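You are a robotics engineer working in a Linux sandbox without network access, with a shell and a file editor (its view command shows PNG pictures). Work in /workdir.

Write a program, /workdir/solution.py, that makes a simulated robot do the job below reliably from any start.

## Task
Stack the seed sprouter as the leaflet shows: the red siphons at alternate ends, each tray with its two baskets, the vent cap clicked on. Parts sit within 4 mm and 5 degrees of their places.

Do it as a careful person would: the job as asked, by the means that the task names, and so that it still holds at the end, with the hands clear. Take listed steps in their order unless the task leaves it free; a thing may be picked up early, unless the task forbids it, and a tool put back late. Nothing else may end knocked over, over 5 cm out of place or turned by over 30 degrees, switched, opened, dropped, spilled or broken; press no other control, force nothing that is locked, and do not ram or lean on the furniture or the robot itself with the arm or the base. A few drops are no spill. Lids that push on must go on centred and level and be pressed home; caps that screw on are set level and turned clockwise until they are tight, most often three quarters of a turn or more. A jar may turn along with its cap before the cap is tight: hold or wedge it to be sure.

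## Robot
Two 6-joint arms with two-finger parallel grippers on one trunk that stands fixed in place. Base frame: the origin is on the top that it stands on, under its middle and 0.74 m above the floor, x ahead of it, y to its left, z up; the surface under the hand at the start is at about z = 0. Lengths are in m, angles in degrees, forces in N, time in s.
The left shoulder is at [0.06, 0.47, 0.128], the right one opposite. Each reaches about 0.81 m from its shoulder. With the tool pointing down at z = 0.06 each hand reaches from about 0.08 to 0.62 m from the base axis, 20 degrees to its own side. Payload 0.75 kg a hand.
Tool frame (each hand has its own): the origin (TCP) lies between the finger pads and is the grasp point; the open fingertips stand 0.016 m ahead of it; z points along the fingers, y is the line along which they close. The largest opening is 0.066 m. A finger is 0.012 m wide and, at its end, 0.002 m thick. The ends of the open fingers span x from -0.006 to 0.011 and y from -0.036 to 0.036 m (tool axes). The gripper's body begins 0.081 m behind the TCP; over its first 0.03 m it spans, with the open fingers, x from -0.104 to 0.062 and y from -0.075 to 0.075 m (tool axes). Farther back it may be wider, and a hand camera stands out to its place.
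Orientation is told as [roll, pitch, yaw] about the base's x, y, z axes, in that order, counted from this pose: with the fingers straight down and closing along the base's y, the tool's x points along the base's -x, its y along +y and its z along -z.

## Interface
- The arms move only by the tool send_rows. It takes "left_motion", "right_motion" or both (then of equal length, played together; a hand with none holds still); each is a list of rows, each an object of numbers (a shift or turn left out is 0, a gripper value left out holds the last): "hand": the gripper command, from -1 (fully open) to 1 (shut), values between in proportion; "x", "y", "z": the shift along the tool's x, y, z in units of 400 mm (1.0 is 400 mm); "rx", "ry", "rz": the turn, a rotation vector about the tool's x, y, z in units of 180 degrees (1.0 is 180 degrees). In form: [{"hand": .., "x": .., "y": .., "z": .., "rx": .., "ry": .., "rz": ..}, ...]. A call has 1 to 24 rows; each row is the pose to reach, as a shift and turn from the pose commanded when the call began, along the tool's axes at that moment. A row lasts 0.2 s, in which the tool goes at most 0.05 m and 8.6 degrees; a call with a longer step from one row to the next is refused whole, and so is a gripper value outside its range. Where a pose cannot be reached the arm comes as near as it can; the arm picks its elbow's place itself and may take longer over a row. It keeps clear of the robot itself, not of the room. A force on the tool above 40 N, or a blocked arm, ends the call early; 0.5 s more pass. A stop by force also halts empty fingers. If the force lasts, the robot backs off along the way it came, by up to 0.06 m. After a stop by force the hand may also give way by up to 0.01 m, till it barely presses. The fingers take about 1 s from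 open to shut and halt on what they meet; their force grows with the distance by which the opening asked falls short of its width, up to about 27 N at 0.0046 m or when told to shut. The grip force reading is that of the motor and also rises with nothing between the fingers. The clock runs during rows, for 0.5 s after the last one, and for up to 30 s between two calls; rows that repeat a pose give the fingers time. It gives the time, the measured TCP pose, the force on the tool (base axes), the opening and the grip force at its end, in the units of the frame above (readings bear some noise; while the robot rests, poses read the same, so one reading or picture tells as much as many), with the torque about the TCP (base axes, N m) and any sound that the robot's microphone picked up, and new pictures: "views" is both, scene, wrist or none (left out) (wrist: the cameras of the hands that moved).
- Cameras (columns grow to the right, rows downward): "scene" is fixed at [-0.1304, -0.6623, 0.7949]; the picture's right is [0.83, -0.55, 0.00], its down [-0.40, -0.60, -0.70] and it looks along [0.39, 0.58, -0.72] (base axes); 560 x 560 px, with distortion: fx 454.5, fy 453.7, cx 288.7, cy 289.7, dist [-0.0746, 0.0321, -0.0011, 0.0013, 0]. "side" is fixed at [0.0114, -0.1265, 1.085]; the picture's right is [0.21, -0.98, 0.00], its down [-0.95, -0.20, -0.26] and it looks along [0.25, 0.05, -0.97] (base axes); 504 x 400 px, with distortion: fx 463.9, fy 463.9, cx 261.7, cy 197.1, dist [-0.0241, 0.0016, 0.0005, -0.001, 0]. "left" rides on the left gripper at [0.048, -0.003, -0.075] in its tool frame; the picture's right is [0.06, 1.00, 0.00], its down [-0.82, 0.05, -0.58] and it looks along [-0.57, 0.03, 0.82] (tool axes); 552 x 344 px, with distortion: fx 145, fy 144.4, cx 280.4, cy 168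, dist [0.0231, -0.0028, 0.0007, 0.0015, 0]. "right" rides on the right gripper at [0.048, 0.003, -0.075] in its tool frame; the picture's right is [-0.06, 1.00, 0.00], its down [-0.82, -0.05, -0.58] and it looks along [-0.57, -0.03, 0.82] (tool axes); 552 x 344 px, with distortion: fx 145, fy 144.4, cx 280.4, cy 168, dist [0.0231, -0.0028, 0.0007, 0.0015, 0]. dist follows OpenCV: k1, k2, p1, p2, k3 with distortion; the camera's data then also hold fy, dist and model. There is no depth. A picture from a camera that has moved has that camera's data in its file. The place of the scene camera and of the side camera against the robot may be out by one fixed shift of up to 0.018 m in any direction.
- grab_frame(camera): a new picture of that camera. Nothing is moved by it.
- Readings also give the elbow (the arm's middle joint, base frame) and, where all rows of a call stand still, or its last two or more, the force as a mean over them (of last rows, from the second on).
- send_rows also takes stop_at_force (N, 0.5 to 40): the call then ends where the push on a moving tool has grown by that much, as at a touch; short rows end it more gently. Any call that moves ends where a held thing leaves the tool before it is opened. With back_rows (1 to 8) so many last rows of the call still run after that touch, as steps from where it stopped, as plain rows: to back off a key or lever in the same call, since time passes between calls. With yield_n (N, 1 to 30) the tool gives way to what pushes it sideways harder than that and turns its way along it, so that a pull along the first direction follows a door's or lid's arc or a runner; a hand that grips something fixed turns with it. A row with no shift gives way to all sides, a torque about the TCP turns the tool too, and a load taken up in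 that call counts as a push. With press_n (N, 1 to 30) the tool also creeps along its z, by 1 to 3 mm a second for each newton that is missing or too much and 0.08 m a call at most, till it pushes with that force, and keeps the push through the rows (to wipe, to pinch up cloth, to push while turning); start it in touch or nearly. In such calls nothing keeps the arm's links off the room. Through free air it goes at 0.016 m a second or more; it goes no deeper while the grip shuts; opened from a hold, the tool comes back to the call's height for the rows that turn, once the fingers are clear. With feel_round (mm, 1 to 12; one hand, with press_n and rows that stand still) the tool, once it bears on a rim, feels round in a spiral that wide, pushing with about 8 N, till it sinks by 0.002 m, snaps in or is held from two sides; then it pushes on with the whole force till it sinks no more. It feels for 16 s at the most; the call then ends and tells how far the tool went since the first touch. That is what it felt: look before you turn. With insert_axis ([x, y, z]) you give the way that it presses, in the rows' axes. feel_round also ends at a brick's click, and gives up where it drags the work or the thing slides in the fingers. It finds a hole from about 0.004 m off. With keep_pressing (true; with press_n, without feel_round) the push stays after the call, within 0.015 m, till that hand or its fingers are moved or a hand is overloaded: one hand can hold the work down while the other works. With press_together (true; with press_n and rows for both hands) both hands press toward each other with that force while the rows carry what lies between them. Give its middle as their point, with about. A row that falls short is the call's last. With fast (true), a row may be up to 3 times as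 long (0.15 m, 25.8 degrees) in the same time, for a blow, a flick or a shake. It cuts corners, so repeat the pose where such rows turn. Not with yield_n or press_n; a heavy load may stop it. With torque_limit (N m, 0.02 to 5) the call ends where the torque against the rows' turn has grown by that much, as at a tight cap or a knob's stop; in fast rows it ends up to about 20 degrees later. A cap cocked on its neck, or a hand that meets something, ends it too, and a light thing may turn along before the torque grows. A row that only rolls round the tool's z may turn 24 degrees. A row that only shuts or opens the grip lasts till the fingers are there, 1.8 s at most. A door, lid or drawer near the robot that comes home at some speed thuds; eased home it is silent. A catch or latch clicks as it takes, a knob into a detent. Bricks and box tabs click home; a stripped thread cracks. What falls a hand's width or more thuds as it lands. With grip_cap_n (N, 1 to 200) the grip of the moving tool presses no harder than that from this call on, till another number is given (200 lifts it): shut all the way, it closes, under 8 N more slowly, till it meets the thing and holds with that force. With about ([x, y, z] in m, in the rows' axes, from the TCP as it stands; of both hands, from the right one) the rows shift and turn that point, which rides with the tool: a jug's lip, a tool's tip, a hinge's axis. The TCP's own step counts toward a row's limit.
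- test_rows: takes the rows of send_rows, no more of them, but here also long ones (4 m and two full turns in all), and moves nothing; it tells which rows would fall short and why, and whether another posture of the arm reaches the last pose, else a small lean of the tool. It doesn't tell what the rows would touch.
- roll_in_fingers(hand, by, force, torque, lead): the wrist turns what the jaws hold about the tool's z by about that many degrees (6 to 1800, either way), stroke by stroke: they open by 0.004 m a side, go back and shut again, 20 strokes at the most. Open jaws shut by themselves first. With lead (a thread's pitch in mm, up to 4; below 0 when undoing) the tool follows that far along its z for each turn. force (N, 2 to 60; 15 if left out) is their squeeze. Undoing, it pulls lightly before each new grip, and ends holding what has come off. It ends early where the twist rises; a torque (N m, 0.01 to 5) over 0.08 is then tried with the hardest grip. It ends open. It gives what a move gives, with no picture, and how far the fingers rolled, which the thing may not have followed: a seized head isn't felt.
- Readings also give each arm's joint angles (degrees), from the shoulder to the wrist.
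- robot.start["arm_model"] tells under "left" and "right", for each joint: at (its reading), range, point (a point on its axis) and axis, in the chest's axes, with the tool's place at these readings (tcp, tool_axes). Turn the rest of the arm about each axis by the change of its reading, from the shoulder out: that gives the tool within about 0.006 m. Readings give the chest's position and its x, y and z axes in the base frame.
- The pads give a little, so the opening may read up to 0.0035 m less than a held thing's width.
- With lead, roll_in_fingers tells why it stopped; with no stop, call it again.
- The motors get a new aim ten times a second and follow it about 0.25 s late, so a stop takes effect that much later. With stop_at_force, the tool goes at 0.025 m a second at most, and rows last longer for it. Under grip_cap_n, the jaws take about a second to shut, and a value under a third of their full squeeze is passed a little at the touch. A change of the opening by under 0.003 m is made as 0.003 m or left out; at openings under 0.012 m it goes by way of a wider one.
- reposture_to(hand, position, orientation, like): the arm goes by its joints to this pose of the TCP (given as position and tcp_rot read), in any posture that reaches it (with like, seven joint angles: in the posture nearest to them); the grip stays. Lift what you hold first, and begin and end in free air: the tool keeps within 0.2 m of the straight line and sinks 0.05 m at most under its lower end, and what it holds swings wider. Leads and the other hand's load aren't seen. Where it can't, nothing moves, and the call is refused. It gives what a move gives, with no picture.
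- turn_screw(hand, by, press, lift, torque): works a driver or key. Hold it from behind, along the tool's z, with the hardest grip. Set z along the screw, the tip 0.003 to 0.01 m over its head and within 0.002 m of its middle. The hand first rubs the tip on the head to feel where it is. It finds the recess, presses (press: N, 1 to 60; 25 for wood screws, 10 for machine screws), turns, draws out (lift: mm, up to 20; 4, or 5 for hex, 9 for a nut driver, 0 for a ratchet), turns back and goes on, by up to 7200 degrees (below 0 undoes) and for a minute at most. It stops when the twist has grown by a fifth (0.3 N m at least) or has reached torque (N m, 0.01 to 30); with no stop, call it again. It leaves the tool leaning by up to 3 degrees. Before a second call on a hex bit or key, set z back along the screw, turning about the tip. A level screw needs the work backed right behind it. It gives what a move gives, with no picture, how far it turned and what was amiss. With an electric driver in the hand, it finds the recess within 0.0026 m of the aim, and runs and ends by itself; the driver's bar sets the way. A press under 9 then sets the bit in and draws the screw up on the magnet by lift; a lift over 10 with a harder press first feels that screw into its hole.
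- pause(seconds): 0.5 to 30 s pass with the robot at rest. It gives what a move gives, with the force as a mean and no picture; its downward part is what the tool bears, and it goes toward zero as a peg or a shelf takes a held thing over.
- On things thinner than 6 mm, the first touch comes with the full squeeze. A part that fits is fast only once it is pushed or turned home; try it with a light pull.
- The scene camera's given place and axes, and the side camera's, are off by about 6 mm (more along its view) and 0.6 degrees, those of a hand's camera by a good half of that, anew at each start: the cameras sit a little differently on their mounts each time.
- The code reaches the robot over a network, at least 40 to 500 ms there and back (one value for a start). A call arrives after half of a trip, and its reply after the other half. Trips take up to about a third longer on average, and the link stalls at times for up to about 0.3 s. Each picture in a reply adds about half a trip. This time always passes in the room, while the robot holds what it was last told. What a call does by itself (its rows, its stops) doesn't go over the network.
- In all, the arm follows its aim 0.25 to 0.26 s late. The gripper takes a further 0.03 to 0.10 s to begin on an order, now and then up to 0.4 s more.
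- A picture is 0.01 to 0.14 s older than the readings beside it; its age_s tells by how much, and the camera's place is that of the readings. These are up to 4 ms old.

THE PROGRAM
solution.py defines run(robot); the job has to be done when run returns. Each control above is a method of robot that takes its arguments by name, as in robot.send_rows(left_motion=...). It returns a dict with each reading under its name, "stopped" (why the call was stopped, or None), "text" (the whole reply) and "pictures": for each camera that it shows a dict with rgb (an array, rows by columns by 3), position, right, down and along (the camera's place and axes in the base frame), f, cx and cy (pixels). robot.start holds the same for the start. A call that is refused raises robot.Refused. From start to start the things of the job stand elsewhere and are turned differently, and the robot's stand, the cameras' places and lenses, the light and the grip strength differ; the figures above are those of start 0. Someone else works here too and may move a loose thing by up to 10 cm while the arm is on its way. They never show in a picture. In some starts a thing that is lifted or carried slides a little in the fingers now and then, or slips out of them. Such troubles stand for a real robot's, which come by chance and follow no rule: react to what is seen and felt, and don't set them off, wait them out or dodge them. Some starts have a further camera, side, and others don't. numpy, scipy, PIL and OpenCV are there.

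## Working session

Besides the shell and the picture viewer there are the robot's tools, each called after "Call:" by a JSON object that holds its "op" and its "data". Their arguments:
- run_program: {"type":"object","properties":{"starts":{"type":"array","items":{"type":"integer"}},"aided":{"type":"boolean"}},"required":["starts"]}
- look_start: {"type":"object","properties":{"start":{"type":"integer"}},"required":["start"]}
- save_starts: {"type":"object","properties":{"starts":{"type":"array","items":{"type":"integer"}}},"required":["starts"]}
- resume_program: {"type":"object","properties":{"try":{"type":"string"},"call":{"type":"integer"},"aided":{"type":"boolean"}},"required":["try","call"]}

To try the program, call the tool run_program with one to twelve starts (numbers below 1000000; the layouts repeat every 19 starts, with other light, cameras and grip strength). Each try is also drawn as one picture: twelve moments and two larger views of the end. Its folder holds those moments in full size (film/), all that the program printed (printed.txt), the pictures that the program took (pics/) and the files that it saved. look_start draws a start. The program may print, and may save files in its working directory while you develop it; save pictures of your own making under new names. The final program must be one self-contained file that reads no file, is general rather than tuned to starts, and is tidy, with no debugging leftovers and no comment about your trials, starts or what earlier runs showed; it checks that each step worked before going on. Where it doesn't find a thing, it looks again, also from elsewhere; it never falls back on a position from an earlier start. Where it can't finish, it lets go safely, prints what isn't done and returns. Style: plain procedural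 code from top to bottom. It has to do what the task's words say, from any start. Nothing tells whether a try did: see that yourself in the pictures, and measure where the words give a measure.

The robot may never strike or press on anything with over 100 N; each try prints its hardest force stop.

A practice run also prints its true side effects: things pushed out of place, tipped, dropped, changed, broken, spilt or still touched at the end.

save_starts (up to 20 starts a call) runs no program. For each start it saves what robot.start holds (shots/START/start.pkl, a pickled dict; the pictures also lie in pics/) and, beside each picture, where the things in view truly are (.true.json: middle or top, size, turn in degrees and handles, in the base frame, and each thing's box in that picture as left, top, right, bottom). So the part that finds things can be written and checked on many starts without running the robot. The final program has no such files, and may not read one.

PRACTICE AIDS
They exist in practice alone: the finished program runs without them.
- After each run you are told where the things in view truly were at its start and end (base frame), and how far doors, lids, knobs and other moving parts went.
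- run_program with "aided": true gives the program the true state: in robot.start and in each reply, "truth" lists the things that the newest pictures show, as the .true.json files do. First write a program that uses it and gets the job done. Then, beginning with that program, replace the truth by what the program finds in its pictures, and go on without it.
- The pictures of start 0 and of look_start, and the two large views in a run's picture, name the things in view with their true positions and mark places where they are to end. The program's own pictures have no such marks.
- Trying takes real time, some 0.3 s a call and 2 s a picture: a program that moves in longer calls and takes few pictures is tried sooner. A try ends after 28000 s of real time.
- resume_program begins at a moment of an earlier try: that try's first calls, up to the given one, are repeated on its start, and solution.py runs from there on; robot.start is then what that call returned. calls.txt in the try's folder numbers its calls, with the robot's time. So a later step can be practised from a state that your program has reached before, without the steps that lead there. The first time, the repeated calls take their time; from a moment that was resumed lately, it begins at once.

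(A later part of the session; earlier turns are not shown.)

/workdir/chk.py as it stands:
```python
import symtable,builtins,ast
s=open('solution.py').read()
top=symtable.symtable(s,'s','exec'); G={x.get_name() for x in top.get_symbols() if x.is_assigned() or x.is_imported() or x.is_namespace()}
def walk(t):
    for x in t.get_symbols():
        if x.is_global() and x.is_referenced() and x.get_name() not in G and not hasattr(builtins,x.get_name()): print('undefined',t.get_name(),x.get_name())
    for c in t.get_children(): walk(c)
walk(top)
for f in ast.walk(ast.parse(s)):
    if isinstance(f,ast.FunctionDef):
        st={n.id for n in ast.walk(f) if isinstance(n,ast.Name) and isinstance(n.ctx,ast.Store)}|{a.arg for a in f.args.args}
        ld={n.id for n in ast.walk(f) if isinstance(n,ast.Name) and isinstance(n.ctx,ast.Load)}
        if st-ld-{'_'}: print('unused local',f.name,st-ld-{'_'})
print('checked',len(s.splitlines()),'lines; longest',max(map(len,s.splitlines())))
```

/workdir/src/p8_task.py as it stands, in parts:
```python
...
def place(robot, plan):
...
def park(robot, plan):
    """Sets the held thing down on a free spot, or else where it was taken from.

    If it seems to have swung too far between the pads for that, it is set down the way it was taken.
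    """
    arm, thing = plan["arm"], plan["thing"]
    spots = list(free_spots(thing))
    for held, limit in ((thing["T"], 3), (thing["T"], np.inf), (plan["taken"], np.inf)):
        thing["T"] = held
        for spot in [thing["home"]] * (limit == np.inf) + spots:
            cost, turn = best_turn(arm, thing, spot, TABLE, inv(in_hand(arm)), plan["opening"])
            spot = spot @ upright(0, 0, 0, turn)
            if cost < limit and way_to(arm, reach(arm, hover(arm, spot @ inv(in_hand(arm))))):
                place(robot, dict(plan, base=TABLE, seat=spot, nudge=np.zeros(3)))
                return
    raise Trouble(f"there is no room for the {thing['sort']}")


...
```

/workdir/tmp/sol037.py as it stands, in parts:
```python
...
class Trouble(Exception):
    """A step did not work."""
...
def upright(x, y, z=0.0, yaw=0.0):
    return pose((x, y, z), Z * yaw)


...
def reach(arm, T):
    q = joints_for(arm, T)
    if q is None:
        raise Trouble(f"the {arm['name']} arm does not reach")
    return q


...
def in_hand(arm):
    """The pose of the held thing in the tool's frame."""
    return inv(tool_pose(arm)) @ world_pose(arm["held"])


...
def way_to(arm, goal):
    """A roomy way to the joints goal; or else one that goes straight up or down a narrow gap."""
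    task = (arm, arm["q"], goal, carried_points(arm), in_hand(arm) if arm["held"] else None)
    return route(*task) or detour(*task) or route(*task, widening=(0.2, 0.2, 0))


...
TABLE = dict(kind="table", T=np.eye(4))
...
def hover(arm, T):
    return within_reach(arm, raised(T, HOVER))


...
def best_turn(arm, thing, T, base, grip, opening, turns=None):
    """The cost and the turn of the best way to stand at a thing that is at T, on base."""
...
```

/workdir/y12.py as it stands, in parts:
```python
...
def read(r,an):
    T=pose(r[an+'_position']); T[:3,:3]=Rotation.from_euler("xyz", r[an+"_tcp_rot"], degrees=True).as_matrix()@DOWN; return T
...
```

```bash
cd /workdir; export OMP_NUM_THREADS=1; pkill -f sim2.py; python - <<'EOF'
s=open('/workdir/src/p8_task.py').read()
a=s.index('    for held, limit in ((thing["T"], 3)'); b=s.index('    raise Trouble(f"there is no room')
s=s[:a]+'''    for held in (thing["T"], plan["taken"]):
        thing["T"] = held
        for limit, places in ((3, spots), (np.inf, [thing["home"]] + spots)):
            for spot in places:
                cost, turn = best_turn(arm, thing, spot, TABLE, inv(in_hand(arm)), plan["opening"])
                spot = spot @ upright(0, 0, 0, turn)
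                if cost < limit and way_to(arm, reach(arm, hover(arm, spot @ inv(in_hand(arm))))):
                    place(robot, dict(plan, base=TABLE, seat=spot, nudge=np.zeros(3)))
                    return
'''+s[b:]
open('/workdir/src/p8_task.py','w').write(s)
EOF
SWING=1 timeout 70 python sim2.py 6 7 v | tail -n 5; cat src/p*.py > solution.py; python chk.py; cp solution.py tmp/sol038.py; rm -rf tmp/src038; cp -r src tmp/src038; diff tmp/sol037.py solution.py; cat meas.py; head -c 600 tmp/end032.txt
```

```text
   (11.1, 'green basket', [0.658, 0.178], 117, 'l', 90, -40, '')
    swung; trying again
   (0.0, 'green basket', [0.13, 0.061], -79, 'r', 90, 0, '')
   (2.1, 'siphon', [0.156, -0.078], -93, 'r', 0, 0, '')
REACHED siphon
unused local make_view {'channel'}
checked 1935 lines; longest 118
1581c1581
<     thing["hand"], arm["held"] = arm, thing
---
>     thing["hand"], arm["held"], plan["taken"] = arm, thing, thing["T"]
1752c1752,1755
<     """Sets the held thing down on a free spot, or else where it was taken from."""
---
>     """Sets the held thing down on a free spot, or else where it was taken from.
> 
>     If it seems to have swung too far between the pads for that, it is set down the way it was taken.
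>     """
1755,1761c1758,1766
<     for limit, places in ((3, spots), (np.inf, [thing["home"]] + spots)):
<         for spot in places:
<             cost, turn = best_turn(arm, thing, spot, TABLE, inv(in_hand(arm)), plan["opening"])
<             spot = spot @ upright(0, 0, 0, turn)
<             if cost < limit and way_to(arm, reach(arm, hover(arm, spot @ inv(in_hand(arm))))):
<                 place(robot, dict(plan, base=TABLE, seat=spot, nudge=np.zeros(3)))
<                 return
---
>     for held in (thing["T"], plan["taken"]):
>         thing["T"] = held
>         for limit, places in ((3, spots), (np.inf, [thing["home"]] + spots)):
>             for spot in places:
>                 cost, turn = best_turn(arm, thing, spot, TABLE, inv(in_hand(arm)), plan["opening"])
>                 spot = spot @ upright(0, 0, 0, turn)
>                 if cost < limit and way_to(arm, reach(arm, hover(arm, spot @ inv(in_hand(arm))))):
>                     place(robot, dict(plan, base=TABLE, seat=spot, nudge=np.zeros(3)))
>                     return
import numpy as np,sys
# per start: dish; trays 1-3; per level: two baskets, siphon; lid; cap  (x y yaw), in mm and degrees
def check(name,txt):
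    v=[np.array(list(map(float,p.split()))) for p in txt.split(';')]
    dish,trays,rest=v[0],v[1:4],v[4:]
    def loc(ref,p):
        a=np.radians(ref[2]); d=p[:2]-ref[:2]; return np.array([np.cos(a)*d[0]+np.sin(a)*d[1],-np.sin(a)*d[0]+np.cos(a)*d[1]])
    dy=lambda a,b:abs((a-b+90)%180-90)
    out=[];ang=[];mid=[]
    for k,t in enumerate(trays):
        out.append((np.hypot(*loc(dish,t)),'tray%d'%(k+1))); ang.append(dy(t[2],dish[2]))
        assert abs((t[2]-dish[2]-180*k+180)%360-180)<6
        b=sorted(rest[3*k:3*k+2],key=lambda p:loc(t,p)[0])
        for p,x,n in zip(b+[rest[3*k+2]],(-56.5,6.5,63.5),('end basket','mid basket','siphon')):
            out.append((np.hypot(*(loc(t,p)-(x,0))),n+str(k+1)))
            if n!='siphon': ang.append(dy(p[2],t[2]))
        mid.append(loc(t,b[1]).round(1).tolist())
    out.append((np.hypot(*loc(dish,rest[9])),'lid')); ang.append(dy(rest[9][2],dish[2]))
    out.append((np.hypot(*loc(dish,rest[10])),'cap'))
    print(name,'worst %.1f mm (%s)'%max(out),'worst turn',max(ang),'mid baskets',mid)
for line in open(sys.argv[1]):
    if line.strip(): check(*line.split(':'))
120:362 -40 -79;362 -39 -79;362 -38 101;362 -39 -79;363 -46 101;351 17 101;374 -101;362 -32 101;374 -93 -79;351 24;352 17 -79;364 -45 101;374 -102;361 -40 101;361 -40
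121:346 -22 -102;346 -23 -102;346 -23 78;345 -23 -102;346 -31 78;358 33 -102;333 -84;347 -17 -102;334 -79 -102;359 39;358 31 -102;343 -29 78;332 -85;345 -22 -102;345 -22
122:341 -22 -89;342 -21 -89;342 -21 91;341 -21 -89;341 36 -89;343 -29 91;344 -84;344 -78 91;343 -13 91;341 43;342 -27 91;340 36 91;342 -85;341 -22 91;341 -22
123:332 -27 -94;333 -26 -94;333 -26 86;332 -27 -94;332 -33 -93;338 30 86;329 -89;334 -20 -94;329 -83 -94;
```

Call:
{"op": "run_program", "data": {"starts": [158,170,171,172,173,174,176,177,183,185,187], "aided": false}}

```text
start 158: the program ran to its end; ended at 1160 s after 539 calls; force stops 0; side effects: none; picture: runs/038_start158/film.png
truly, at the start (base frame, m): sprouter dish middle [0.362, -0.04, 0.026], turned -79.0 degrees; sprouter tray middle [0.169, 0.241, 0.023], turned -116.0 degrees; siphon cap middle [0.234, 0.106, 0.015], turned 148.0 degrees; green seed basket middle [0.658, 0.178, 0.015], turned 117.0 degrees; green seed basket middle [0.486, 0.167, 0.015], turned -15.0 degrees; sprouter tray middle [0.108, -0.228, 0.023], turned -141.0 degrees; siphon cap middle [0.165, -0.036, 0.015], turned 7.0 degrees; orange seed basket middle [0.531, 0.036, 0.015], turned 11.0 degrees; orange seed basket middle [0.481, -0.077, 0.015], turned 0.0 degrees; sprouter tray middle [0.366, 0.22, 0.023], turned -78.0 degrees; siphon cap middle [0.156, -0.078, 0.015], turned -93.0 degrees; purple seed basket middle [0.486, -0.191, 0.015], turned 0.0 degrees; purple seed basket middle [0.461, -0.331, 0.015], turned 21.0 degrees; sprouter lid middle [0.325, -0.273, 0.014], turned -74.0 degrees; vent cap middle [0.098, -0.061, 0.011], turned -81.0 degrees; sprouter leaflet middle [0.641, -0.269, 0.133], turned -86.0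 degrees
truly, at the end (base frame, m): sprouter dish middle [0.362, -0.04, 0.026], turned -79.0 degrees; sprouter tray middle [0.362, -0.039, 0.07], turned -79.0 degrees; siphon cap middle [0.35, 0.024, 0.112], turned -13.0 degrees; green seed basket middle [0.364, -0.046, 0.071], turned 101.0 degrees; green seed basket middle [0.351, 0.016, 0.071], turned 101.0 degrees; sprouter tray middle [0.362, -0.039, 0.111], turned 101.0 degrees; siphon cap middle [0.375, -0.102, 0.071], turned 41.0 degrees; orange seed basket middle [0.362, -0.032, 0.112], turned 101.0 degrees; orange seed basket middle [0.373, -0.094, 0.112], turned -79.0 degrees; sprouter tray middle [0.361, -0.039, 0.152], turned -79.0 degrees; siphon cap middle [0.374, -0.101, 0.153], turned 5.0 degrees; purple seed basket middle [0.364, -0.045, 0.153], turned -79.0 degrees; purple seed basket middle [0.351, 0.016, 0.153], turned 101.0 degrees; sprouter lid middle [0.361, -0.04, 0.184], turned 101.0 degrees; vent cap middle [0.361, -0.04, 0.191], turned -173.0 degrees
The sprouter is stacked.

start 170: the program ran to its end; ended at 964 s after 553 calls; force stops 0; side effects: none; picture: runs/038_start170/film.png
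truly, at the start (base frame, m): sprouter dish middle [0.324, -0.019, 0.026], turned -93.0 degrees; sprouter tray middle [0.124, 0.159, 0.023], turned 87.0 degrees; siphon cap middle [0.216, 0.017, 0.015], turned -110.0 degrees; green seed basket middle [0.565, 0.299, 0.015], turned -16.0 degrees; green seed basket middle [0.569, 0.168, 0.015], turned 124.0 degrees; sprouter tray middle [0.09, -0.191, 0.023], turned -164.0 degrees; siphon cap middle [0.212, 0.068, 0.015], turned 86.0 degrees; orange seed basket middle [0.493, 0.045, 0.015], turned 120.0 degrees; orange seed basket middle [0.468, -0.059, 0.015], turned -60.0 degrees; sprouter tray middle [0.354, 0.208, 0.023], turned -101.0 degrees; siphon cap middle [0.206, -0.031, 0.015], turned -71.0 degrees; purple seed basket middle [0.44, -0.188, 0.015], turned -2.0 degrees; purple seed basket middle [0.473, -0.357, 0.015], turned 2.0 degrees; sprouter lid middle [0.333, -0.263, 0.014], turned 102.0 degrees; vent cap middle [0.126, -0.056, 0.011], turned 112.0 degrees; sprouter leaflet middle [0.641, -0.349, 0.133], turned -86.0 degrees
truly, at the end (base frame, m): sprouter dish middle [0.324, -0.019, 0.026], turned -93.0 degrees; sprouter tray middle [0.324, -0.019, 0.152], turned -93.0 degrees; siphon cap middle [0.322, -0.082, 0.071], turned -146.0 degrees; green seed basket middle [0.33, 0.036, 0.071], turned -93.0 degrees; green seed basket middle [0.326, -0.027, 0.071], turned 86.0 degrees; sprouter tray middle [0.325, -0.019, 0.111], turned 87.0 degrees; siphon cap middle [0.328, 0.045, 0.112], turned -174.0 degrees; orange seed basket middle [0.321, -0.077, 0.112], turned 87.0 degrees; orange seed basket middle [0.326, -0.012, 0.112], turned -93.0 degrees; sprouter tray middle [0.325, -0.019, 0.07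], turned -93.0 degrees; siphon cap middle [0.32, -0.083, 0.153], turned -161.0 degrees; purple seed basket middle [0.328, 0.037, 0.153], turned -93.0 degrees; purple seed basket middle [0.325, -0.026, 0.153], turned 87.0 degrees; sprouter lid middle [0.324, -0.02, 0.184], turned 87.0 degrees; vent cap middle [0.324, -0.02, 0.191], turned 53.0 degrees
the lid is not where it was; trying again
The sprouter is stacked.

start 171: the program ran to its end; ended at 1002 s after 500 calls; force stops 0; side effects: none; picture: runs/038_start171/film.png
truly, at the start (base frame, m): sprouter dish middle [0.23, -0.02, 0.026], turned -90.0 degrees; sprouter tray middle [0.09, 0.227, 0.023], turned 34.0 degrees; siphon cap middle [0.133, 0.076, 0.015], turned -96.0 degrees; green seed basket middle [0.446, 0.252, 0.015], turned 113.0 degrees; green seed basket middle [0.44, 0.113, 0.015], turned -90.0 degrees; sprouter tray middle [0.07, -0.303, 0.023], turned 175.0 degrees; siphon cap middle [0.126, 0.028, 0.015], turned 156.0 degrees; orange seed basket middle [0.373, 0.011, 0.015], turned -99.0 degrees; orange seed basket middle [0.393, -0.085, 0.015], turned -122.0 degrees; sprouter tray middle [0.293, 0.247, 0.023], turned -90.0 degrees; siphon cap middle [0.126, -0.032, 0.015], turned 75.0 degrees; purple seed basket middle [0.353, -0.196, 0.015], turned 6.0 degrees; purple seed basket middle [0.361, -0.308, 0.015], turned -1.0 degrees; sprouter lid middle [0.244, -0.275, 0.014], turned -83.0 degrees; vent cap middle [0.093, -0.136, 0.011], turned 72.0 degrees; sprouter leaflet middle [0.554, -0.29, 0.133], turned -90.0 degrees
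truly, at the end (base frame, m): sprouter dish middle [0.23, -0.02, 0.026], turned -90.0 degrees; sprouter tray middle [0.23, -0.02, 0.152], turned -90.0 degrees; siphon cap middle [0.229, -0.084, 0.153], turned -123.0 degrees; green seed basket middle [0.23, -0.026, 0.071], turned 90.0 degrees; green seed basket middle [0.231, 0.037, 0.071], turned 90.0 degrees; sprouter tray middle [0.23, -0.019, 0.111], turned 90.0 degrees; siphon cap middle [0.231, 0.044, 0.112], turned -96.0 degrees; orange seed basket middle [0.231, -0.012, 0.112], turned 90.0 degrees; orange seed basket middle [0.232, -0.076, 0.112], turned 90.0 degrees; sprouter tray middle [0.23, -0.02, 0.07], turned -90.0 degrees; siphon cap middle [0.231, -0.083, 0.071], turned 158.0 degrees; purple seed basket middle [0.23, 0.036, 0.153], turned 90.0 degrees; purple seed basket middle [0.229, -0.026, 0.153], turned 90.0 degrees; sprouter lid middle [0.229, -0.02, 0.184], turned 90.0 degrees; vent cap middle [0.229, -0.02, 0.191], turned -50.0 degrees; sprouter leaflet middle [0.554, -0.29, 0.133], turned -90.0 degrees
The sprouter is stacked.

start 172: the program ran to its end; ended at 1206 s after 685 calls; force stops 0; side effects: none; picture: runs/038_start172/film.png
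truly, at the start (base frame, m): sprouter dish middle [0.287, 0.059, 0.026], turned -86.0 degrees; sprouter tray middle [0.061, 0.228, 0.023], turned 1.0 degrees; siphon cap middle [0.077, 0.055, 0.015], turned -165.0 degrees; green seed basket middle [0.441, 0.353, 0.015], turned 114.0 degrees; green seed basket middle [0.399, 0.193, 0.015], turned -174.0 degrees; sprouter tray middle [0.069, -0.216, 0.023], turned 59.0 degrees; siphon cap middle [0.169, 0.138, 0.015], turned -90.0 degrees; orange seed basket middle [0.532, 0.079, 0.015], turned 38.0 degrees; orange seed basket middle [0.419, -0.008, 0.015], turned 29.0 degrees; sprouter tray middle [0.249, 0.285, 0.023], turned -90.0 degrees; siphon cap middle [0.084, -0.014, 0.015], turned 115.0 degrees; purple seed basket middle [0.444, -0.145, 0.015], turned -33.0 degrees; purple seed basket middle [0.45, -0.283, 0.015], turned -17.0 degrees; sprouter lid middle [0.321, -0.166, 0.014], turned 86.0 degrees; vent cap middle [0.206, -0.101, 0.011], turned 1.0 degrees; sprouter leaflet middle [0.604, -0.24, 0.133], turned -90.0 degrees
truly, at the end (base frame, m): sprouter dish middle [0.287, 0.058, 0.026], turned -86.0 degrees; sprouter tray middle [0.288, 0.058, 0.07], turned -86.0 degrees; siphon cap middle [0.292, -0.006, 0.071], turned -68.0 degrees; green seed basket middle [0.286, 0.114, 0.071], turned 94.0 degrees; green seed basket middle [0.289, 0.051, 0.071], turned -86.0 degrees; sprouter tray middle [0.288, 0.057, 0.111], turned 94.0 degrees; siphon cap middle [0.284, 0.12, 0.112], turned 45.0 degrees; orange seed basket middle [0.289, 0.063, 0.112], turned 94.0 degrees; orange seed basket middle [0.293, 0.002, 0.112], turned -86.0 degrees; sprouter tray middle [0.288, 0.058, 0.152], turned -86.0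 degrees; siphon cap middle [0.292, -0.006, 0.153], turned -135.0 degrees; purple seed basket middle [0.289, 0.05, 0.153], turned -87.0 degrees; purple seed basket middle [0.285, 0.115, 0.153], turned 94.0 degrees; sprouter lid middle [0.288, 0.059, 0.184], turned 94.0 degrees; vent cap middle [0.288, 0.059, 0.191], turned -14.0 degrees
The sprouter is stacked.

start 173: the program ran to its end; ended at 1029 s after 510 calls; force stops 0; side effects: none; picture: runs/038_start173/film.png
truly, at the start (base frame, m): sprouter dish middle [0.316, -0.013, 0.026], turned -88.0 degrees; sprouter tray middle [0.226, 0.231, 0.023], turned -95.0 degrees; siphon cap middle [0.226, 0.022, 0.015], turned 97.0 degrees; green seed basket middle [0.511, 0.349, 0.015], turned 31.0 degrees; green seed basket middle [0.539, 0.137, 0.015], turned -109.0 degrees; sprouter tray middle [0.264, -0.261, 0.023], turned -92.0 degrees; siphon cap middle [0.175, 0.101, 0.015], turned 140.0 degrees; orange seed basket middle [0.468, 0.027, 0.015], turned -174.0 degrees; orange seed basket middle [0.467, -0.076, 0.015], turned -83.0 degrees; sprouter tray middle [0.353, 0.239, 0.023], turned -95.0 degrees; siphon cap middle [0.114, 0.082, 0.015], turned 154.0 degrees; purple seed basket middle [0.481, -0.244, 0.015], turned -9.0 degrees; purple seed basket middle [0.468, -0.409, 0.015], turned -64.0 degrees; sprouter lid middle [0.38, -0.221, 0.014], turned -87.0 degrees; vent cap middle [0.192, -0.057, 0.011], turned -179.0 degrees; sprouter leaflet middle [0.644, -0.189, 0.133], turned -89.0 degrees
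truly, at the end (base frame, m): sprouter dish middle [0.316, -0.013, 0.026], turned -88.0 degrees; sprouter tray middle [0.316, -0.013, 0.152], turned -88.0 degrees; siphon cap middle [0.318, -0.076, 0.071], turned 8.0 degrees; green seed basket middle [0.314, 0.043, 0.071], turned 92.0 degrees; green seed basket middle [0.316, -0.019, 0.071], turned -88.0 degrees; sprouter tray middle [0.316, -0.013, 0.111], turned 92.0 degrees; siphon cap middle [0.314, 0.05, 0.112], turned -15.0 degrees; orange seed basket middle [0.317, -0.007, 0.112], turned -88.0 degrees; orange seed basket middle [0.317, -0.069, 0.112], turned 92.0 degrees; sprouter tray middle [0.316, -0.013, 0.07], turned -88.0 degrees; siphon cap middle [0.318, -0.076, 0.153], turned -120.0 degrees; purple seed basket middle [0.316, -0.019, 0.153], turned -88.0 degrees; purple seed basket middle [0.315, 0.044, 0.153], turned -88.0 degrees; sprouter lid middle [0.315, -0.013, 0.184], turned 92.0 degrees; vent cap middle [0.315, -0.013, 0.191], turned -173.0 degrees
the lid is not where it was; trying again
The sprouter is stacked.

start 174: the program ran to its end; ended at 993 s after 500 calls; force stops 0; side effects: none; picture: runs/038_start174/film.png
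truly, at the start (base frame, m): sprouter dish middle [0.332, -0.026, 0.026], turned -95.0 degrees; sprouter tray middle [0.176, 0.213, 0.023], turned 122.0 degrees; siphon cap middle [0.142, 0.034, 0.015], turned 123.0 degrees; green seed basket middle [0.514, 0.355, 0.015], turned 149.0 degrees; green seed basket middle [0.523, 0.15, 0.015], turned -54.0 degrees; sprouter tray middle [0.153, -0.178, 0.023], turned 174.0 degrees; siphon cap middle [0.217, 0.083, 0.015], turned -145.0 degrees; orange seed basket middle [0.505, 0.034, 0.015], turned -2.0 degrees; orange seed basket middle [0.465, -0.081, 0.015], turned -8.0 degrees; sprouter tray middle [0.375, 0.229, 0.023], turned -91.0 degrees; siphon cap middle [0.209, -0.007, 0.015], turned 135.0 degrees; purple seed basket middle [0.461, -0.206, 0.015], turned -5.0 degrees; purple seed basket middle [0.474, -0.315, 0.015], turned 178.0 degrees; sprouter lid middle [0.331, -0.294, 0.014], turned -99.0 degrees; vent cap middle [0.209, -0.058, 0.011], turned -25.0 degrees; sprouter leaflet middle [0.631, -0.334, 0.133], turned -93.0 degrees
truly, at the end (base frame, m): sprouter dish middle [0.332, -0.026, 0.026], turned -95.0 degrees; sprouter tray middle [0.332, -0.025, 0.07], turned -95.0 degrees; siphon cap middle [0.326, -0.089, 0.153], turned -152.0 degrees; green seed basket middle [0.338, 0.031, 0.071], turned -95.0 degrees; green seed basket middle [0.332, -0.031, 0.071], turned -95.0 degrees; sprouter tray middle [0.332, -0.025, 0.111], turned 85.0 degrees; siphon cap middle [0.339, 0.038, 0.112], turned -72.0 degrees; orange seed basket middle [0.334, -0.019, 0.112], turned 85.0 degrees; orange seed basket middle [0.328, -0.081, 0.112], turned 85.0 degrees; sprouter tray middle [0.332, -0.026, 0.152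], turned -95.0 degrees; siphon cap middle [0.327, -0.088, 0.071], turned 148.0 degrees; purple seed basket middle [0.337, 0.031, 0.153], turned 84.0 degrees; purple seed basket middle [0.331, -0.033, 0.153], turned -96.0 degrees; sprouter lid middle [0.331, -0.026, 0.184], turned 85.0 degrees; vent cap middle [0.331, -0.026, 0.191], turned -19.0 degrees; sprouter leaflet middle [0.631, -0.334, 0.133], turned -93.0 degrees
The sprouter is stacked.

start 176: the program ran to its end; ended at 898 s after 478 calls; force stops 0; side effects: none; picture: runs/038_start176/film.png
truly, at the start (base frame, m): sprouter dish middle [0.328, -0.026, 0.026], turned -88.0 degrees; sprouter tray middle [0.17, 0.255, 0.023], turned -148.0 degrees; siphon cap middle [0.177, -0.011, 0.015], turned 52.0 degrees; green seed basket middle [0.372, 0.366, 0.015], turned 32.0 degrees; green seed basket middle [0.594, 0.156, 0.015], turned -94.0 degrees; sprouter tray middle [0.153, -0.246, 0.023], turned -121.0 degrees; siphon cap middle [0.124, -0.044, 0.015], turned 143.0 degrees; orange seed basket middle [0.587, 0.006, 0.015], turned 167.0 degrees; orange seed basket middle [0.494, -0.07, 0.015], turned 177.0 degrees; sprouter tray middle [0.378, 0.187, 0.023], turned -94.0 degrees; siphon cap middle [0.239, 0.046, 0.015], turned -90.0 degrees; purple seed basket middle [0.457, -0.195, 0.015], turned -174.0 degrees; purple seed basket middle [0.446, -0.322, 0.015], turned -127.0 degrees; sprouter lid middle [0.311, -0.272, 0.014], turned -93.0 degrees; vent cap middle [0.231, -0.113, 0.011], turned -8.0 degrees; sprouter leaflet middle [0.655, -0.298, 0.133], turned -90.0 degrees
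truly, at the end (base frame, m): sprouter dish middle [0.328, -0.026, 0.026], turned -88.0 degrees; sprouter tray middle [0.328, -0.025, 0.152], turned -88.0 degrees; siphon cap middle [0.326, 0.038, 0.112], turned 101.0 degrees; green seed basket middle [0.326, 0.031, 0.071], turned 92.0 degrees; green seed basket middle [0.328, -0.033, 0.071], turned -88.0 degrees; sprouter tray middle [0.329, -0.025, 0.111], turned 92.0 degrees; siphon cap middle [0.33, -0.089, 0.153], turned -139.0 degrees; orange seed basket middle [0.329, -0.019, 0.112], turned 92.0 degrees; orange seed basket middle [0.331, -0.081, 0.112], turned -88.0 degrees; sprouter tray middle [0.328, -0.025, 0.07], turned -88.0 degrees; siphon cap middle [0.331, -0.089, 0.071], turned -175.0 degrees; purple seed basket middle [0.329, -0.032, 0.153], turned -88.0 degrees; purple seed basket middle [0.326, 0.032, 0.153], turned -89.0 degrees; sprouter lid middle [0.327, -0.026, 0.184], turned 92.0 degrees; vent cap middle [0.327, -0.026, 0.191], turned 78.0 degrees
the orange basket is not where it was; trying again
The sprouter is stacked.

start 177: the program ran to its end; ended at 1047 s after 571 calls; force stops 0; side effects: none; picture: runs/038_start177/film.png
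truly, at the start (base frame, m): sprouter dish middle [0.362, -0.04, 0.026], turned -79.0 degrees; sprouter tray middle [0.169, 0.241, 0.023], turned -116.0 degrees; siphon cap middle [0.233, 0.106, 0.015], turned 148.0 degrees; green seed basket middle [0.658, 0.178, 0.015], turned 117.0 degrees; green seed basket middle [0.486, 0.167, 0.015], turned -15.0 degrees; sprouter tray middle [0.108, -0.228, 0.023], turned -141.0 degrees; siphon cap middle [0.165, -0.036, 0.015], turned 7.0 degrees; orange seed basket middle [0.531, 0.036, 0.015], turned 11.0 degrees; orange seed basket middle [0.481, -0.077, 0.015], turned 0.0 degrees; sprouter tray middle [0.366, 0.22, 0.023], turned -78.0 degrees; siphon cap middle [0.156, -0.078, 0.015], turned -93.0 degrees; purple seed basket middle [0.486, -0.19, 0.015], turned 0.0 degrees; purple seed basket middle [0.462, -0.331, 0.015], turned 21.0 degrees; sprouter lid middle [0.325, -0.273, 0.014], turned -74.0 degrees; vent cap middle [0.098, -0.061, 0.011], turned -81.0 degrees; sprouter leaflet middle [0.641, -0.268, 0.133], turned -86.0 degrees
truly, at the end (base frame, m): sprouter dish middle [0.362, -0.04, 0.026], turned -79.0 degrees; sprouter tray middle [0.362, -0.039, 0.07], turned -79.0 degrees; siphon cap middle [0.35, 0.024, 0.112], turned -92.0 degrees; green seed basket middle [0.363, -0.047, 0.071], turned -79.0 degrees; green seed basket middle [0.351, 0.017, 0.071], turned -79.0 degrees; sprouter tray middle [0.362, -0.038, 0.111], turned 101.0 degrees; siphon cap middle [0.374, -0.101, 0.071], turned 29.0 degrees; orange seed basket middle [0.36, -0.03, 0.112], turned 101.0 degrees; orange seed basket middle [0.374, -0.092, 0.112], turned -79.0 degrees; sprouter tray middle [0.361, -0.039, 0.152], turned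 -79.0 degrees; siphon cap middle [0.374, -0.101, 0.153], turned 1.0 degrees; purple seed basket middle [0.35, 0.016, 0.153], turned -80.0 degrees; purple seed basket middle [0.364, -0.044, 0.153], turned 101.0 degrees; sprouter lid middle [0.361, -0.04, 0.184], turned 101.0 degrees; vent cap middle [0.361, -0.04, 0.191], turned -143.0 degrees
The sprouter is stacked.

start 183: the program ran to its end; ended at 1239 s after 568 calls; force stops 0; side effects: none; picture: runs/038_start183/film.png
truly, at the start (base frame, m): sprouter dish middle [0.336, -0.013, 0.026], turned -88.0 degrees; sprouter tray middle [0.208, 0.215, 0.023], turned -75.0 degrees; siphon cap middle [0.314, 0.14, 0.015], turned -73.0 degrees; green seed basket middle [0.524, 0.288, 0.015], turned 127.0 degrees; green seed basket middle [0.648, 0.089, 0.015], turned -88.0 degrees; sprouter tray middle [0.145, -0.235, 0.023], turned -120.0 degrees; siphon cap middle [0.214, 0.051, 0.015], turned -104.0 degrees; orange seed basket middle [0.526, 0.039, 0.015], turned 4.0 degrees; orange seed basket middle [0.468, -0.082, 0.015], turned 83.0 degrees; sprouter tray middle [0.401, 0.196, 0.023], turned -95.0 degrees; siphon cap middle [0.208, -0.051, 0.015], turned -74.0 degrees; purple seed basket middle [0.438, -0.192, 0.015], turned 21.0 degrees; purple seed basket middle [0.459, -0.311, 0.015], turned -13.0 degrees; sprouter lid middle [0.313, -0.282, 0.014], turned -73.0 degrees; vent cap middle [0.141, -0.093, 0.011], turned -67.0 degrees; sprouter leaflet middle [0.626, -0.285, 0.133], turned -91.0 degrees
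truly, at the end (base frame, m): sprouter dish middle [0.337, -0.013, 0.026], turned -88.0 degrees; sprouter tray middle [0.337, -0.012, 0.152], turned -88.0 degrees; siphon cap middle [0.339, -0.077, 0.071], turned -2.0 degrees; green seed basket middle [0.336, 0.044, 0.071], turned 92.0 degrees; green seed basket middle [0.338, -0.019, 0.071], turned -88.0 degrees; sprouter tray middle [0.337, -0.012, 0.111], turned 92.0 degrees; siphon cap middle [0.339, -0.076, 0.153], turned 139.0 degrees; orange seed basket middle [0.336, -0.005, 0.112], turned 92.0 degrees; orange seed basket middle [0.337, -0.069, 0.112], turned 92.0 degrees; sprouter tray middle [0.337, -0.012, 0.07], turned -88.0 degrees; siphon cap middle [0.335, 0.051, 0.112], turned 19.0 degrees; purple seed basket middle [0.337, -0.018, 0.153], turned -88.0 degrees; purple seed basket middle [0.336, 0.045, 0.153], turned 92.0 degrees; sprouter lid middle [0.336, -0.012, 0.184], turned 92.0 degrees; vent cap middle [0.336, -0.012, 0.191], turned -8.0 degrees; sprouter leaflet middle [0.626, -0.285, 0.133], turned -91.0 degrees
the green basket is not where it was; trying again
The sprouter is stacked.

start 185: the program ran to its end; ended at 948 s after 521 calls; force stops 0; side effects: none; picture: runs/038_start185/film.png
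truly, at the start (base frame, m): sprouter dish middle [0.272, -0.082, 0.026], turned -93.0 degrees; sprouter tray middle [0.135, 0.122, 0.023], turned -17.0 degrees; siphon cap middle [0.135, -0.042, 0.015], turned 69.0 degrees; green seed basket middle [0.479, 0.226, 0.015], turned 151.0 degrees; green seed basket middle [0.42, 0.105, 0.015], turned -12.0 degrees; sprouter tray middle [0.203, -0.307, 0.023], turned -83.0 degrees; siphon cap middle [0.168, -0.084, 0.015], turned -173.0 degrees; orange seed basket middle [0.411, -0.006, 0.015], turned -103.0 degrees; orange seed basket middle [0.402, -0.131, 0.015], turned 4.0 degrees; sprouter tray middle [0.296, 0.148, 0.023], turned -88.0 degrees; siphon cap middle [0.16, -0.178, 0.015], turned 148.0 degrees; purple seed basket middle [0.419, -0.246, 0.015], turned -1.0 degrees; purple seed basket middle [0.326, -0.46, 0.015], turned -123.0 degrees; sprouter lid middle [0.327, -0.29, 0.014], turned -90.0 degrees; vent cap middle [0.073, -0.225, 0.011], turned 180.0 degrees; sprouter leaflet middle [0.58, -0.359, 0.133], turned -92.0 degrees
truly, at the end (base frame, m): sprouter dish middle [0.272, -0.082, 0.026], turned -93.0 degrees; sprouter tray middle [0.273, -0.082, 0.152], turned -93.0 degrees; siphon cap middle [0.277, -0.018, 0.112], turned -58.0 degrees; green seed basket middle [0.273, -0.089, 0.071], turned -93.0 degrees; green seed basket middle [0.277, -0.026, 0.071], turned -93.0 degrees; sprouter tray middle [0.273, -0.081, 0.111], turned 87.0 degrees; siphon cap middle [0.27, -0.145, 0.071], turned -86.0 degrees; orange seed basket middle [0.273, -0.073, 0.112], turned 86.0 degrees; orange seed basket middle [0.27, -0.137, 0.112], turned 87.0 degrees; sprouter tray middle [0.273, -0.082, 0.07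], turned -93.0 degrees; siphon cap middle [0.269, -0.145, 0.153], turned 78.0 degrees; purple seed basket middle [0.276, -0.025, 0.153], turned 87.0 degrees; purple seed basket middle [0.272, -0.088, 0.153], turned 87.0 degrees; sprouter lid middle [0.272, -0.082, 0.184], turned 87.0 degrees; vent cap middle [0.272, -0.082, 0.191], turned 28.0 degrees; sprouter leaflet middle [0.58, -0.359, 0.133], turned -92.0 degrees
the green basket is not where it was; trying again
The sprouter is stacked.

start 187: the program ran to its end; ended at 1014 s after 538 calls; force stops 0; side effects: none; picture: runs/038_start187/film.png
truly, at the start (base frame, m): sprouter dish middle [0.31, 0.022, 0.026], turned -90.0 degrees; sprouter tray middle [0.135, 0.255, 0.023], turned -63.0 degrees; siphon cap middle [0.209, 0.116, 0.015], turned 42.0 degrees; green seed basket middle [0.466, 0.344, 0.015], turned -11.0 degrees; green seed basket middle [0.406, 0.183, 0.015], turned 0.0 degrees; sprouter tray middle [0.189, -0.241, 0.023], turned 106.0 degrees; siphon cap middle [0.219, 0.004, 0.015], turned -123.0 degrees; orange seed basket middle [0.511, 0.083, 0.015], turned 56.0 degrees; orange seed basket middle [0.431, -0.027, 0.015], turned 0.0 degrees; sprouter tray middle [0.289, 0.256, 0.023], turned -91.0 degrees; siphon cap middle [0.095, 0.111, 0.015], turned 82.0 degrees; purple seed basket middle [0.385, -0.136, 0.015], turned -90.0 degrees; purple seed basket middle [0.43, -0.241, 0.015], turned 86.0 degrees; sprouter lid middle [0.375, -0.356, 0.014], turned -167.0 degrees; vent cap middle [0.165, -0.058, 0.011], turned -58.0 degrees; sprouter leaflet middle [0.599, -0.232, 0.133], turned -90.0 degrees
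truly, at the end (base frame, m): sprouter dish middle [0.311, 0.022, 0.026], turned -90.0 degrees; sprouter tray middle [0.311, 0.022, 0.152], turned -90.0 degrees; siphon cap middle [0.311, -0.042, 0.153], turned -42.0 degrees; green seed basket middle [0.312, 0.015, 0.071], turned 90.0 degrees; green seed basket middle [0.312, 0.078, 0.071], turned -90.0 degrees; sprouter tray middle [0.311, 0.022, 0.111], turned 90.0 degrees; siphon cap middle [0.311, -0.042, 0.071], turned 148.0 degrees; orange seed basket middle [0.312, 0.028, 0.112], turned 90.0 degrees; orange seed basket middle [0.312, -0.035, 0.112], turned 90.0 degrees; sprouter tray middle [0.311, 0.022, 0.07], turned -90.0 degrees; siphon cap middle [0.311, 0.085, 0.112], turned -22.0 degrees; purple seed basket middle [0.311, 0.078, 0.153], turned -90.0 degrees; purple seed basket middle [0.312, 0.016, 0.153], turned 90.0 degrees; sprouter lid middle [0.31, 0.022, 0.184], turned 90.0 degrees; vent cap middle [0.31, 0.022, 0.191], turned -176.0 degrees; sprouter leaflet middle [0.599, -0.232, 0.133], turned -90.0 degrees
The sprouter is stacked.
```

```bash
cd /workdir; cat > tmp/end038.txt <<'EOF'
158:362 -40 -79;362 -39 -79;362 -39 101;361 -39 -79;364 -46 101;351 16 101;375 -102;362 -32 101;373 -94 -79;350 24;364 -45 -79;351 16 101;374 -101;361 -40 101;361 -40
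170:324 -19 -93;325 -19 -93;325 -19 87;324 -19 -93;330 36 -93;326 -27 86;322 -82;321 -77 87;326 -12 -93;328 45;328 37 -93;325 -26 87;320 -83;324 -20 87;324 -20
171:230 -20 -90;230 -20 -90;230 -19 90;230 -20 -90;230 -26 90;231 37 90;231 -83;231 -12 90;232 -76 90;231 44;230 36 90;229 -26 90;229 -84;229 -20 90;229 -20
172:287 58 -86;288 58 -86;288 57 94;288 58 -86;286 114 94;289 51 -86;292 -6;289 63 94;293 2 -86;284 120;289 50 -87;285 115 94;292 -6;288 59 94;288 59
173:316 -13 -88;316 -13 -88;316 -13 92;316 -13 -88;314 43 92;316 -19 -88;318 -76;317 -7 -88;317 -69 92;314 50;316 -19 -88;315 44 -88;318 -76;315 -13 92;315 -13
174:332 -26 -95;332 -25 -95;332 -25 85;332 -26 -95;338 31 -95;332 -31 -95;327 -88;334 -19 85;328 -81 85;339 38;337 31 84;331 -33 -96;326 -89;331 -26 85;331 -26
176:328 -26 -88;328 -25 -88;329 -25 92;328 -25 -88;326 31 92;328 -33 -88;331 -89;329 -19 92;331 -81 -88;326 38;329 -32 -88;326 32 -89;330 -89;327 -26 92;327 -26
177:362 -40 -79;362 -39 -79;362 -38 101;361 -39 -79;363 -47 -79;351 17 -79;374 -101;360 -30 101;374 -92 -79;350 24;350 16 -80;364 -44 101;374 -101;361 -40 101;361 -40
183:337 -13 -88;337 -12 -88;337 -12 92;337 -12 -88;336 44 92;338 -19 -88;339 -77;336 -5 92;337 -69 92;335 51;337 -18 -88;336 45 92;339 -76;336 -12 92;336 -12
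185:272 -82 -93;273 -82 -93;273 -81 87;273 -82 -93;273 -89 -93;277 -26 -93;270 -145;273 -73 86;270 -137 87;277 -18;276 -25 87;272 -88 87;269 -145;272 -82 87;272 -82
187:311 22 -90;311 22 -90;311 22 90;311 22 -90;312 15 90;312 78 -90;311 -42;312 28 90;312 -35 90;311 85;311 78 -90;312 16 90;311 -42;310 22 90;310 22
EOF
python meas.py tmp/end038.txt | cut -d' ' -f1-9; cmp solution.py runs/038_start187/solution.py && echo "same file as run"; grep -nE "open\(|pickle|truth|dprint|imwrite|import " solution.py; cat runs/038_start*/printed.txt | sort | uniq -c
```

```text
158 worst 1.8 mm (mid basket3) worst turn 0.0
170 worst 2.5 mm (end basket1) worst turn 1.0
171 worst 2.1 mm (end basket2) worst turn 0.0
172 worst 2.0 mm (end basket1) worst turn 1.0
173 worst 1.3 mm (mid basket2) worst turn 0.0
174 worst 1.5 mm (mid basket2) worst turn 1.0
176 worst 1.5 mm (mid basket1) worst turn 1.0
177 worst 2.2 mm (mid basket3) worst turn 1.0
183 worst 2.0 mm (end basket2) worst turn 0.0
185 worst 1.5 mm (mid basket2) worst turn 1.0
187 worst 1.1 mm (end basket2) worst turn 0.0
same file as run
7:import cv2
8:import numpy as np
9:from numpy.linalg import inv, norm
10:from scipy.linalg import block_diag
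11:from scipy.optimize import linear_sum_assignment
12:from scipy.spatial import ConvexHull
13:from scipy.spatial.transform import Rotation
     11 The sprouter is stacked.
      2 the green basket is not where it was; trying again
      2 the lid is not where it was; trying again
      1 the orange basket is not where it was; trying again
```

View /workdir/runs/038_start172/film.png

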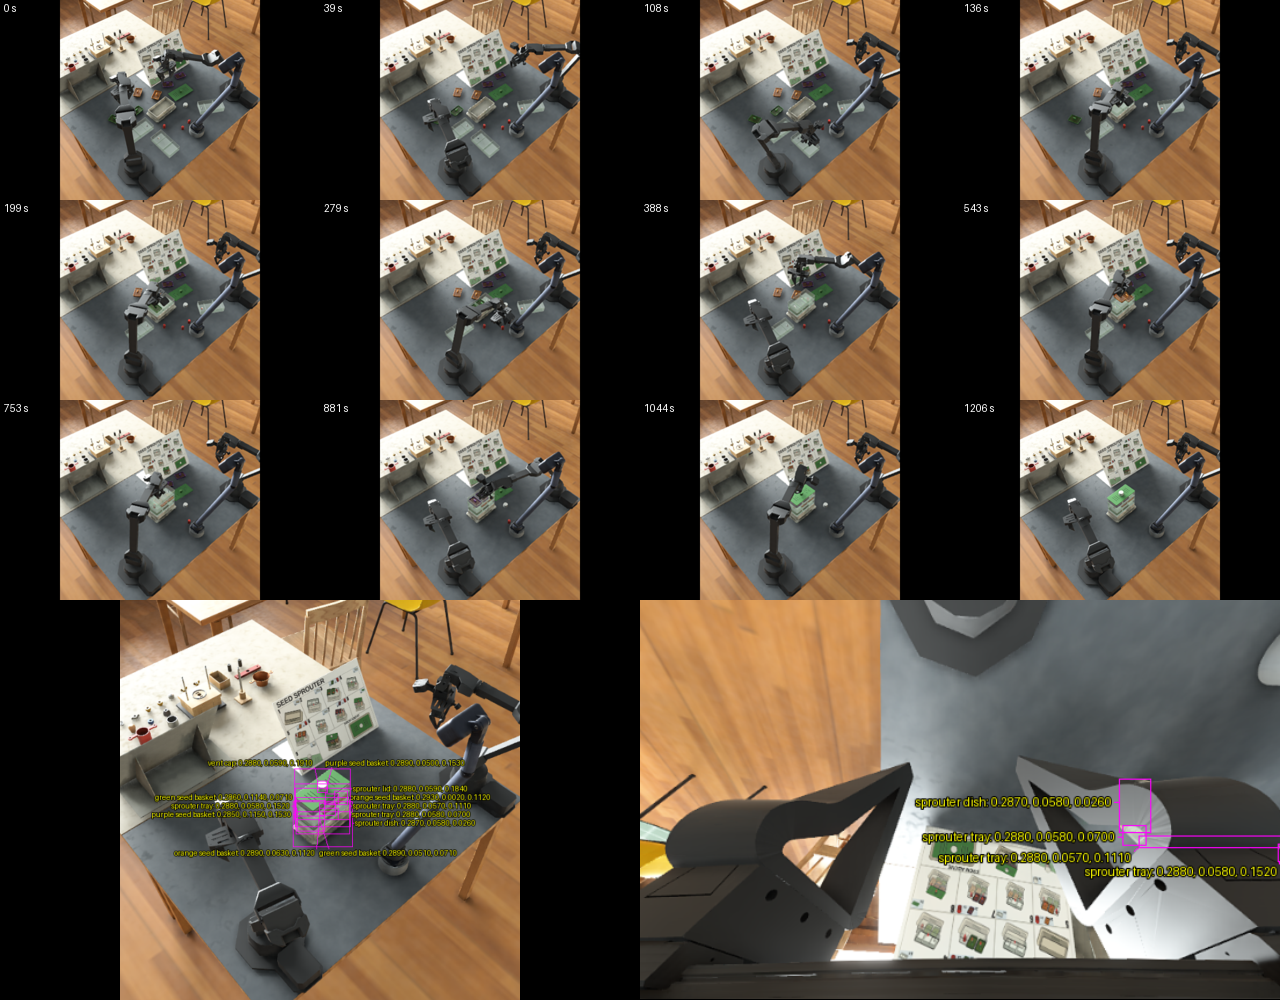

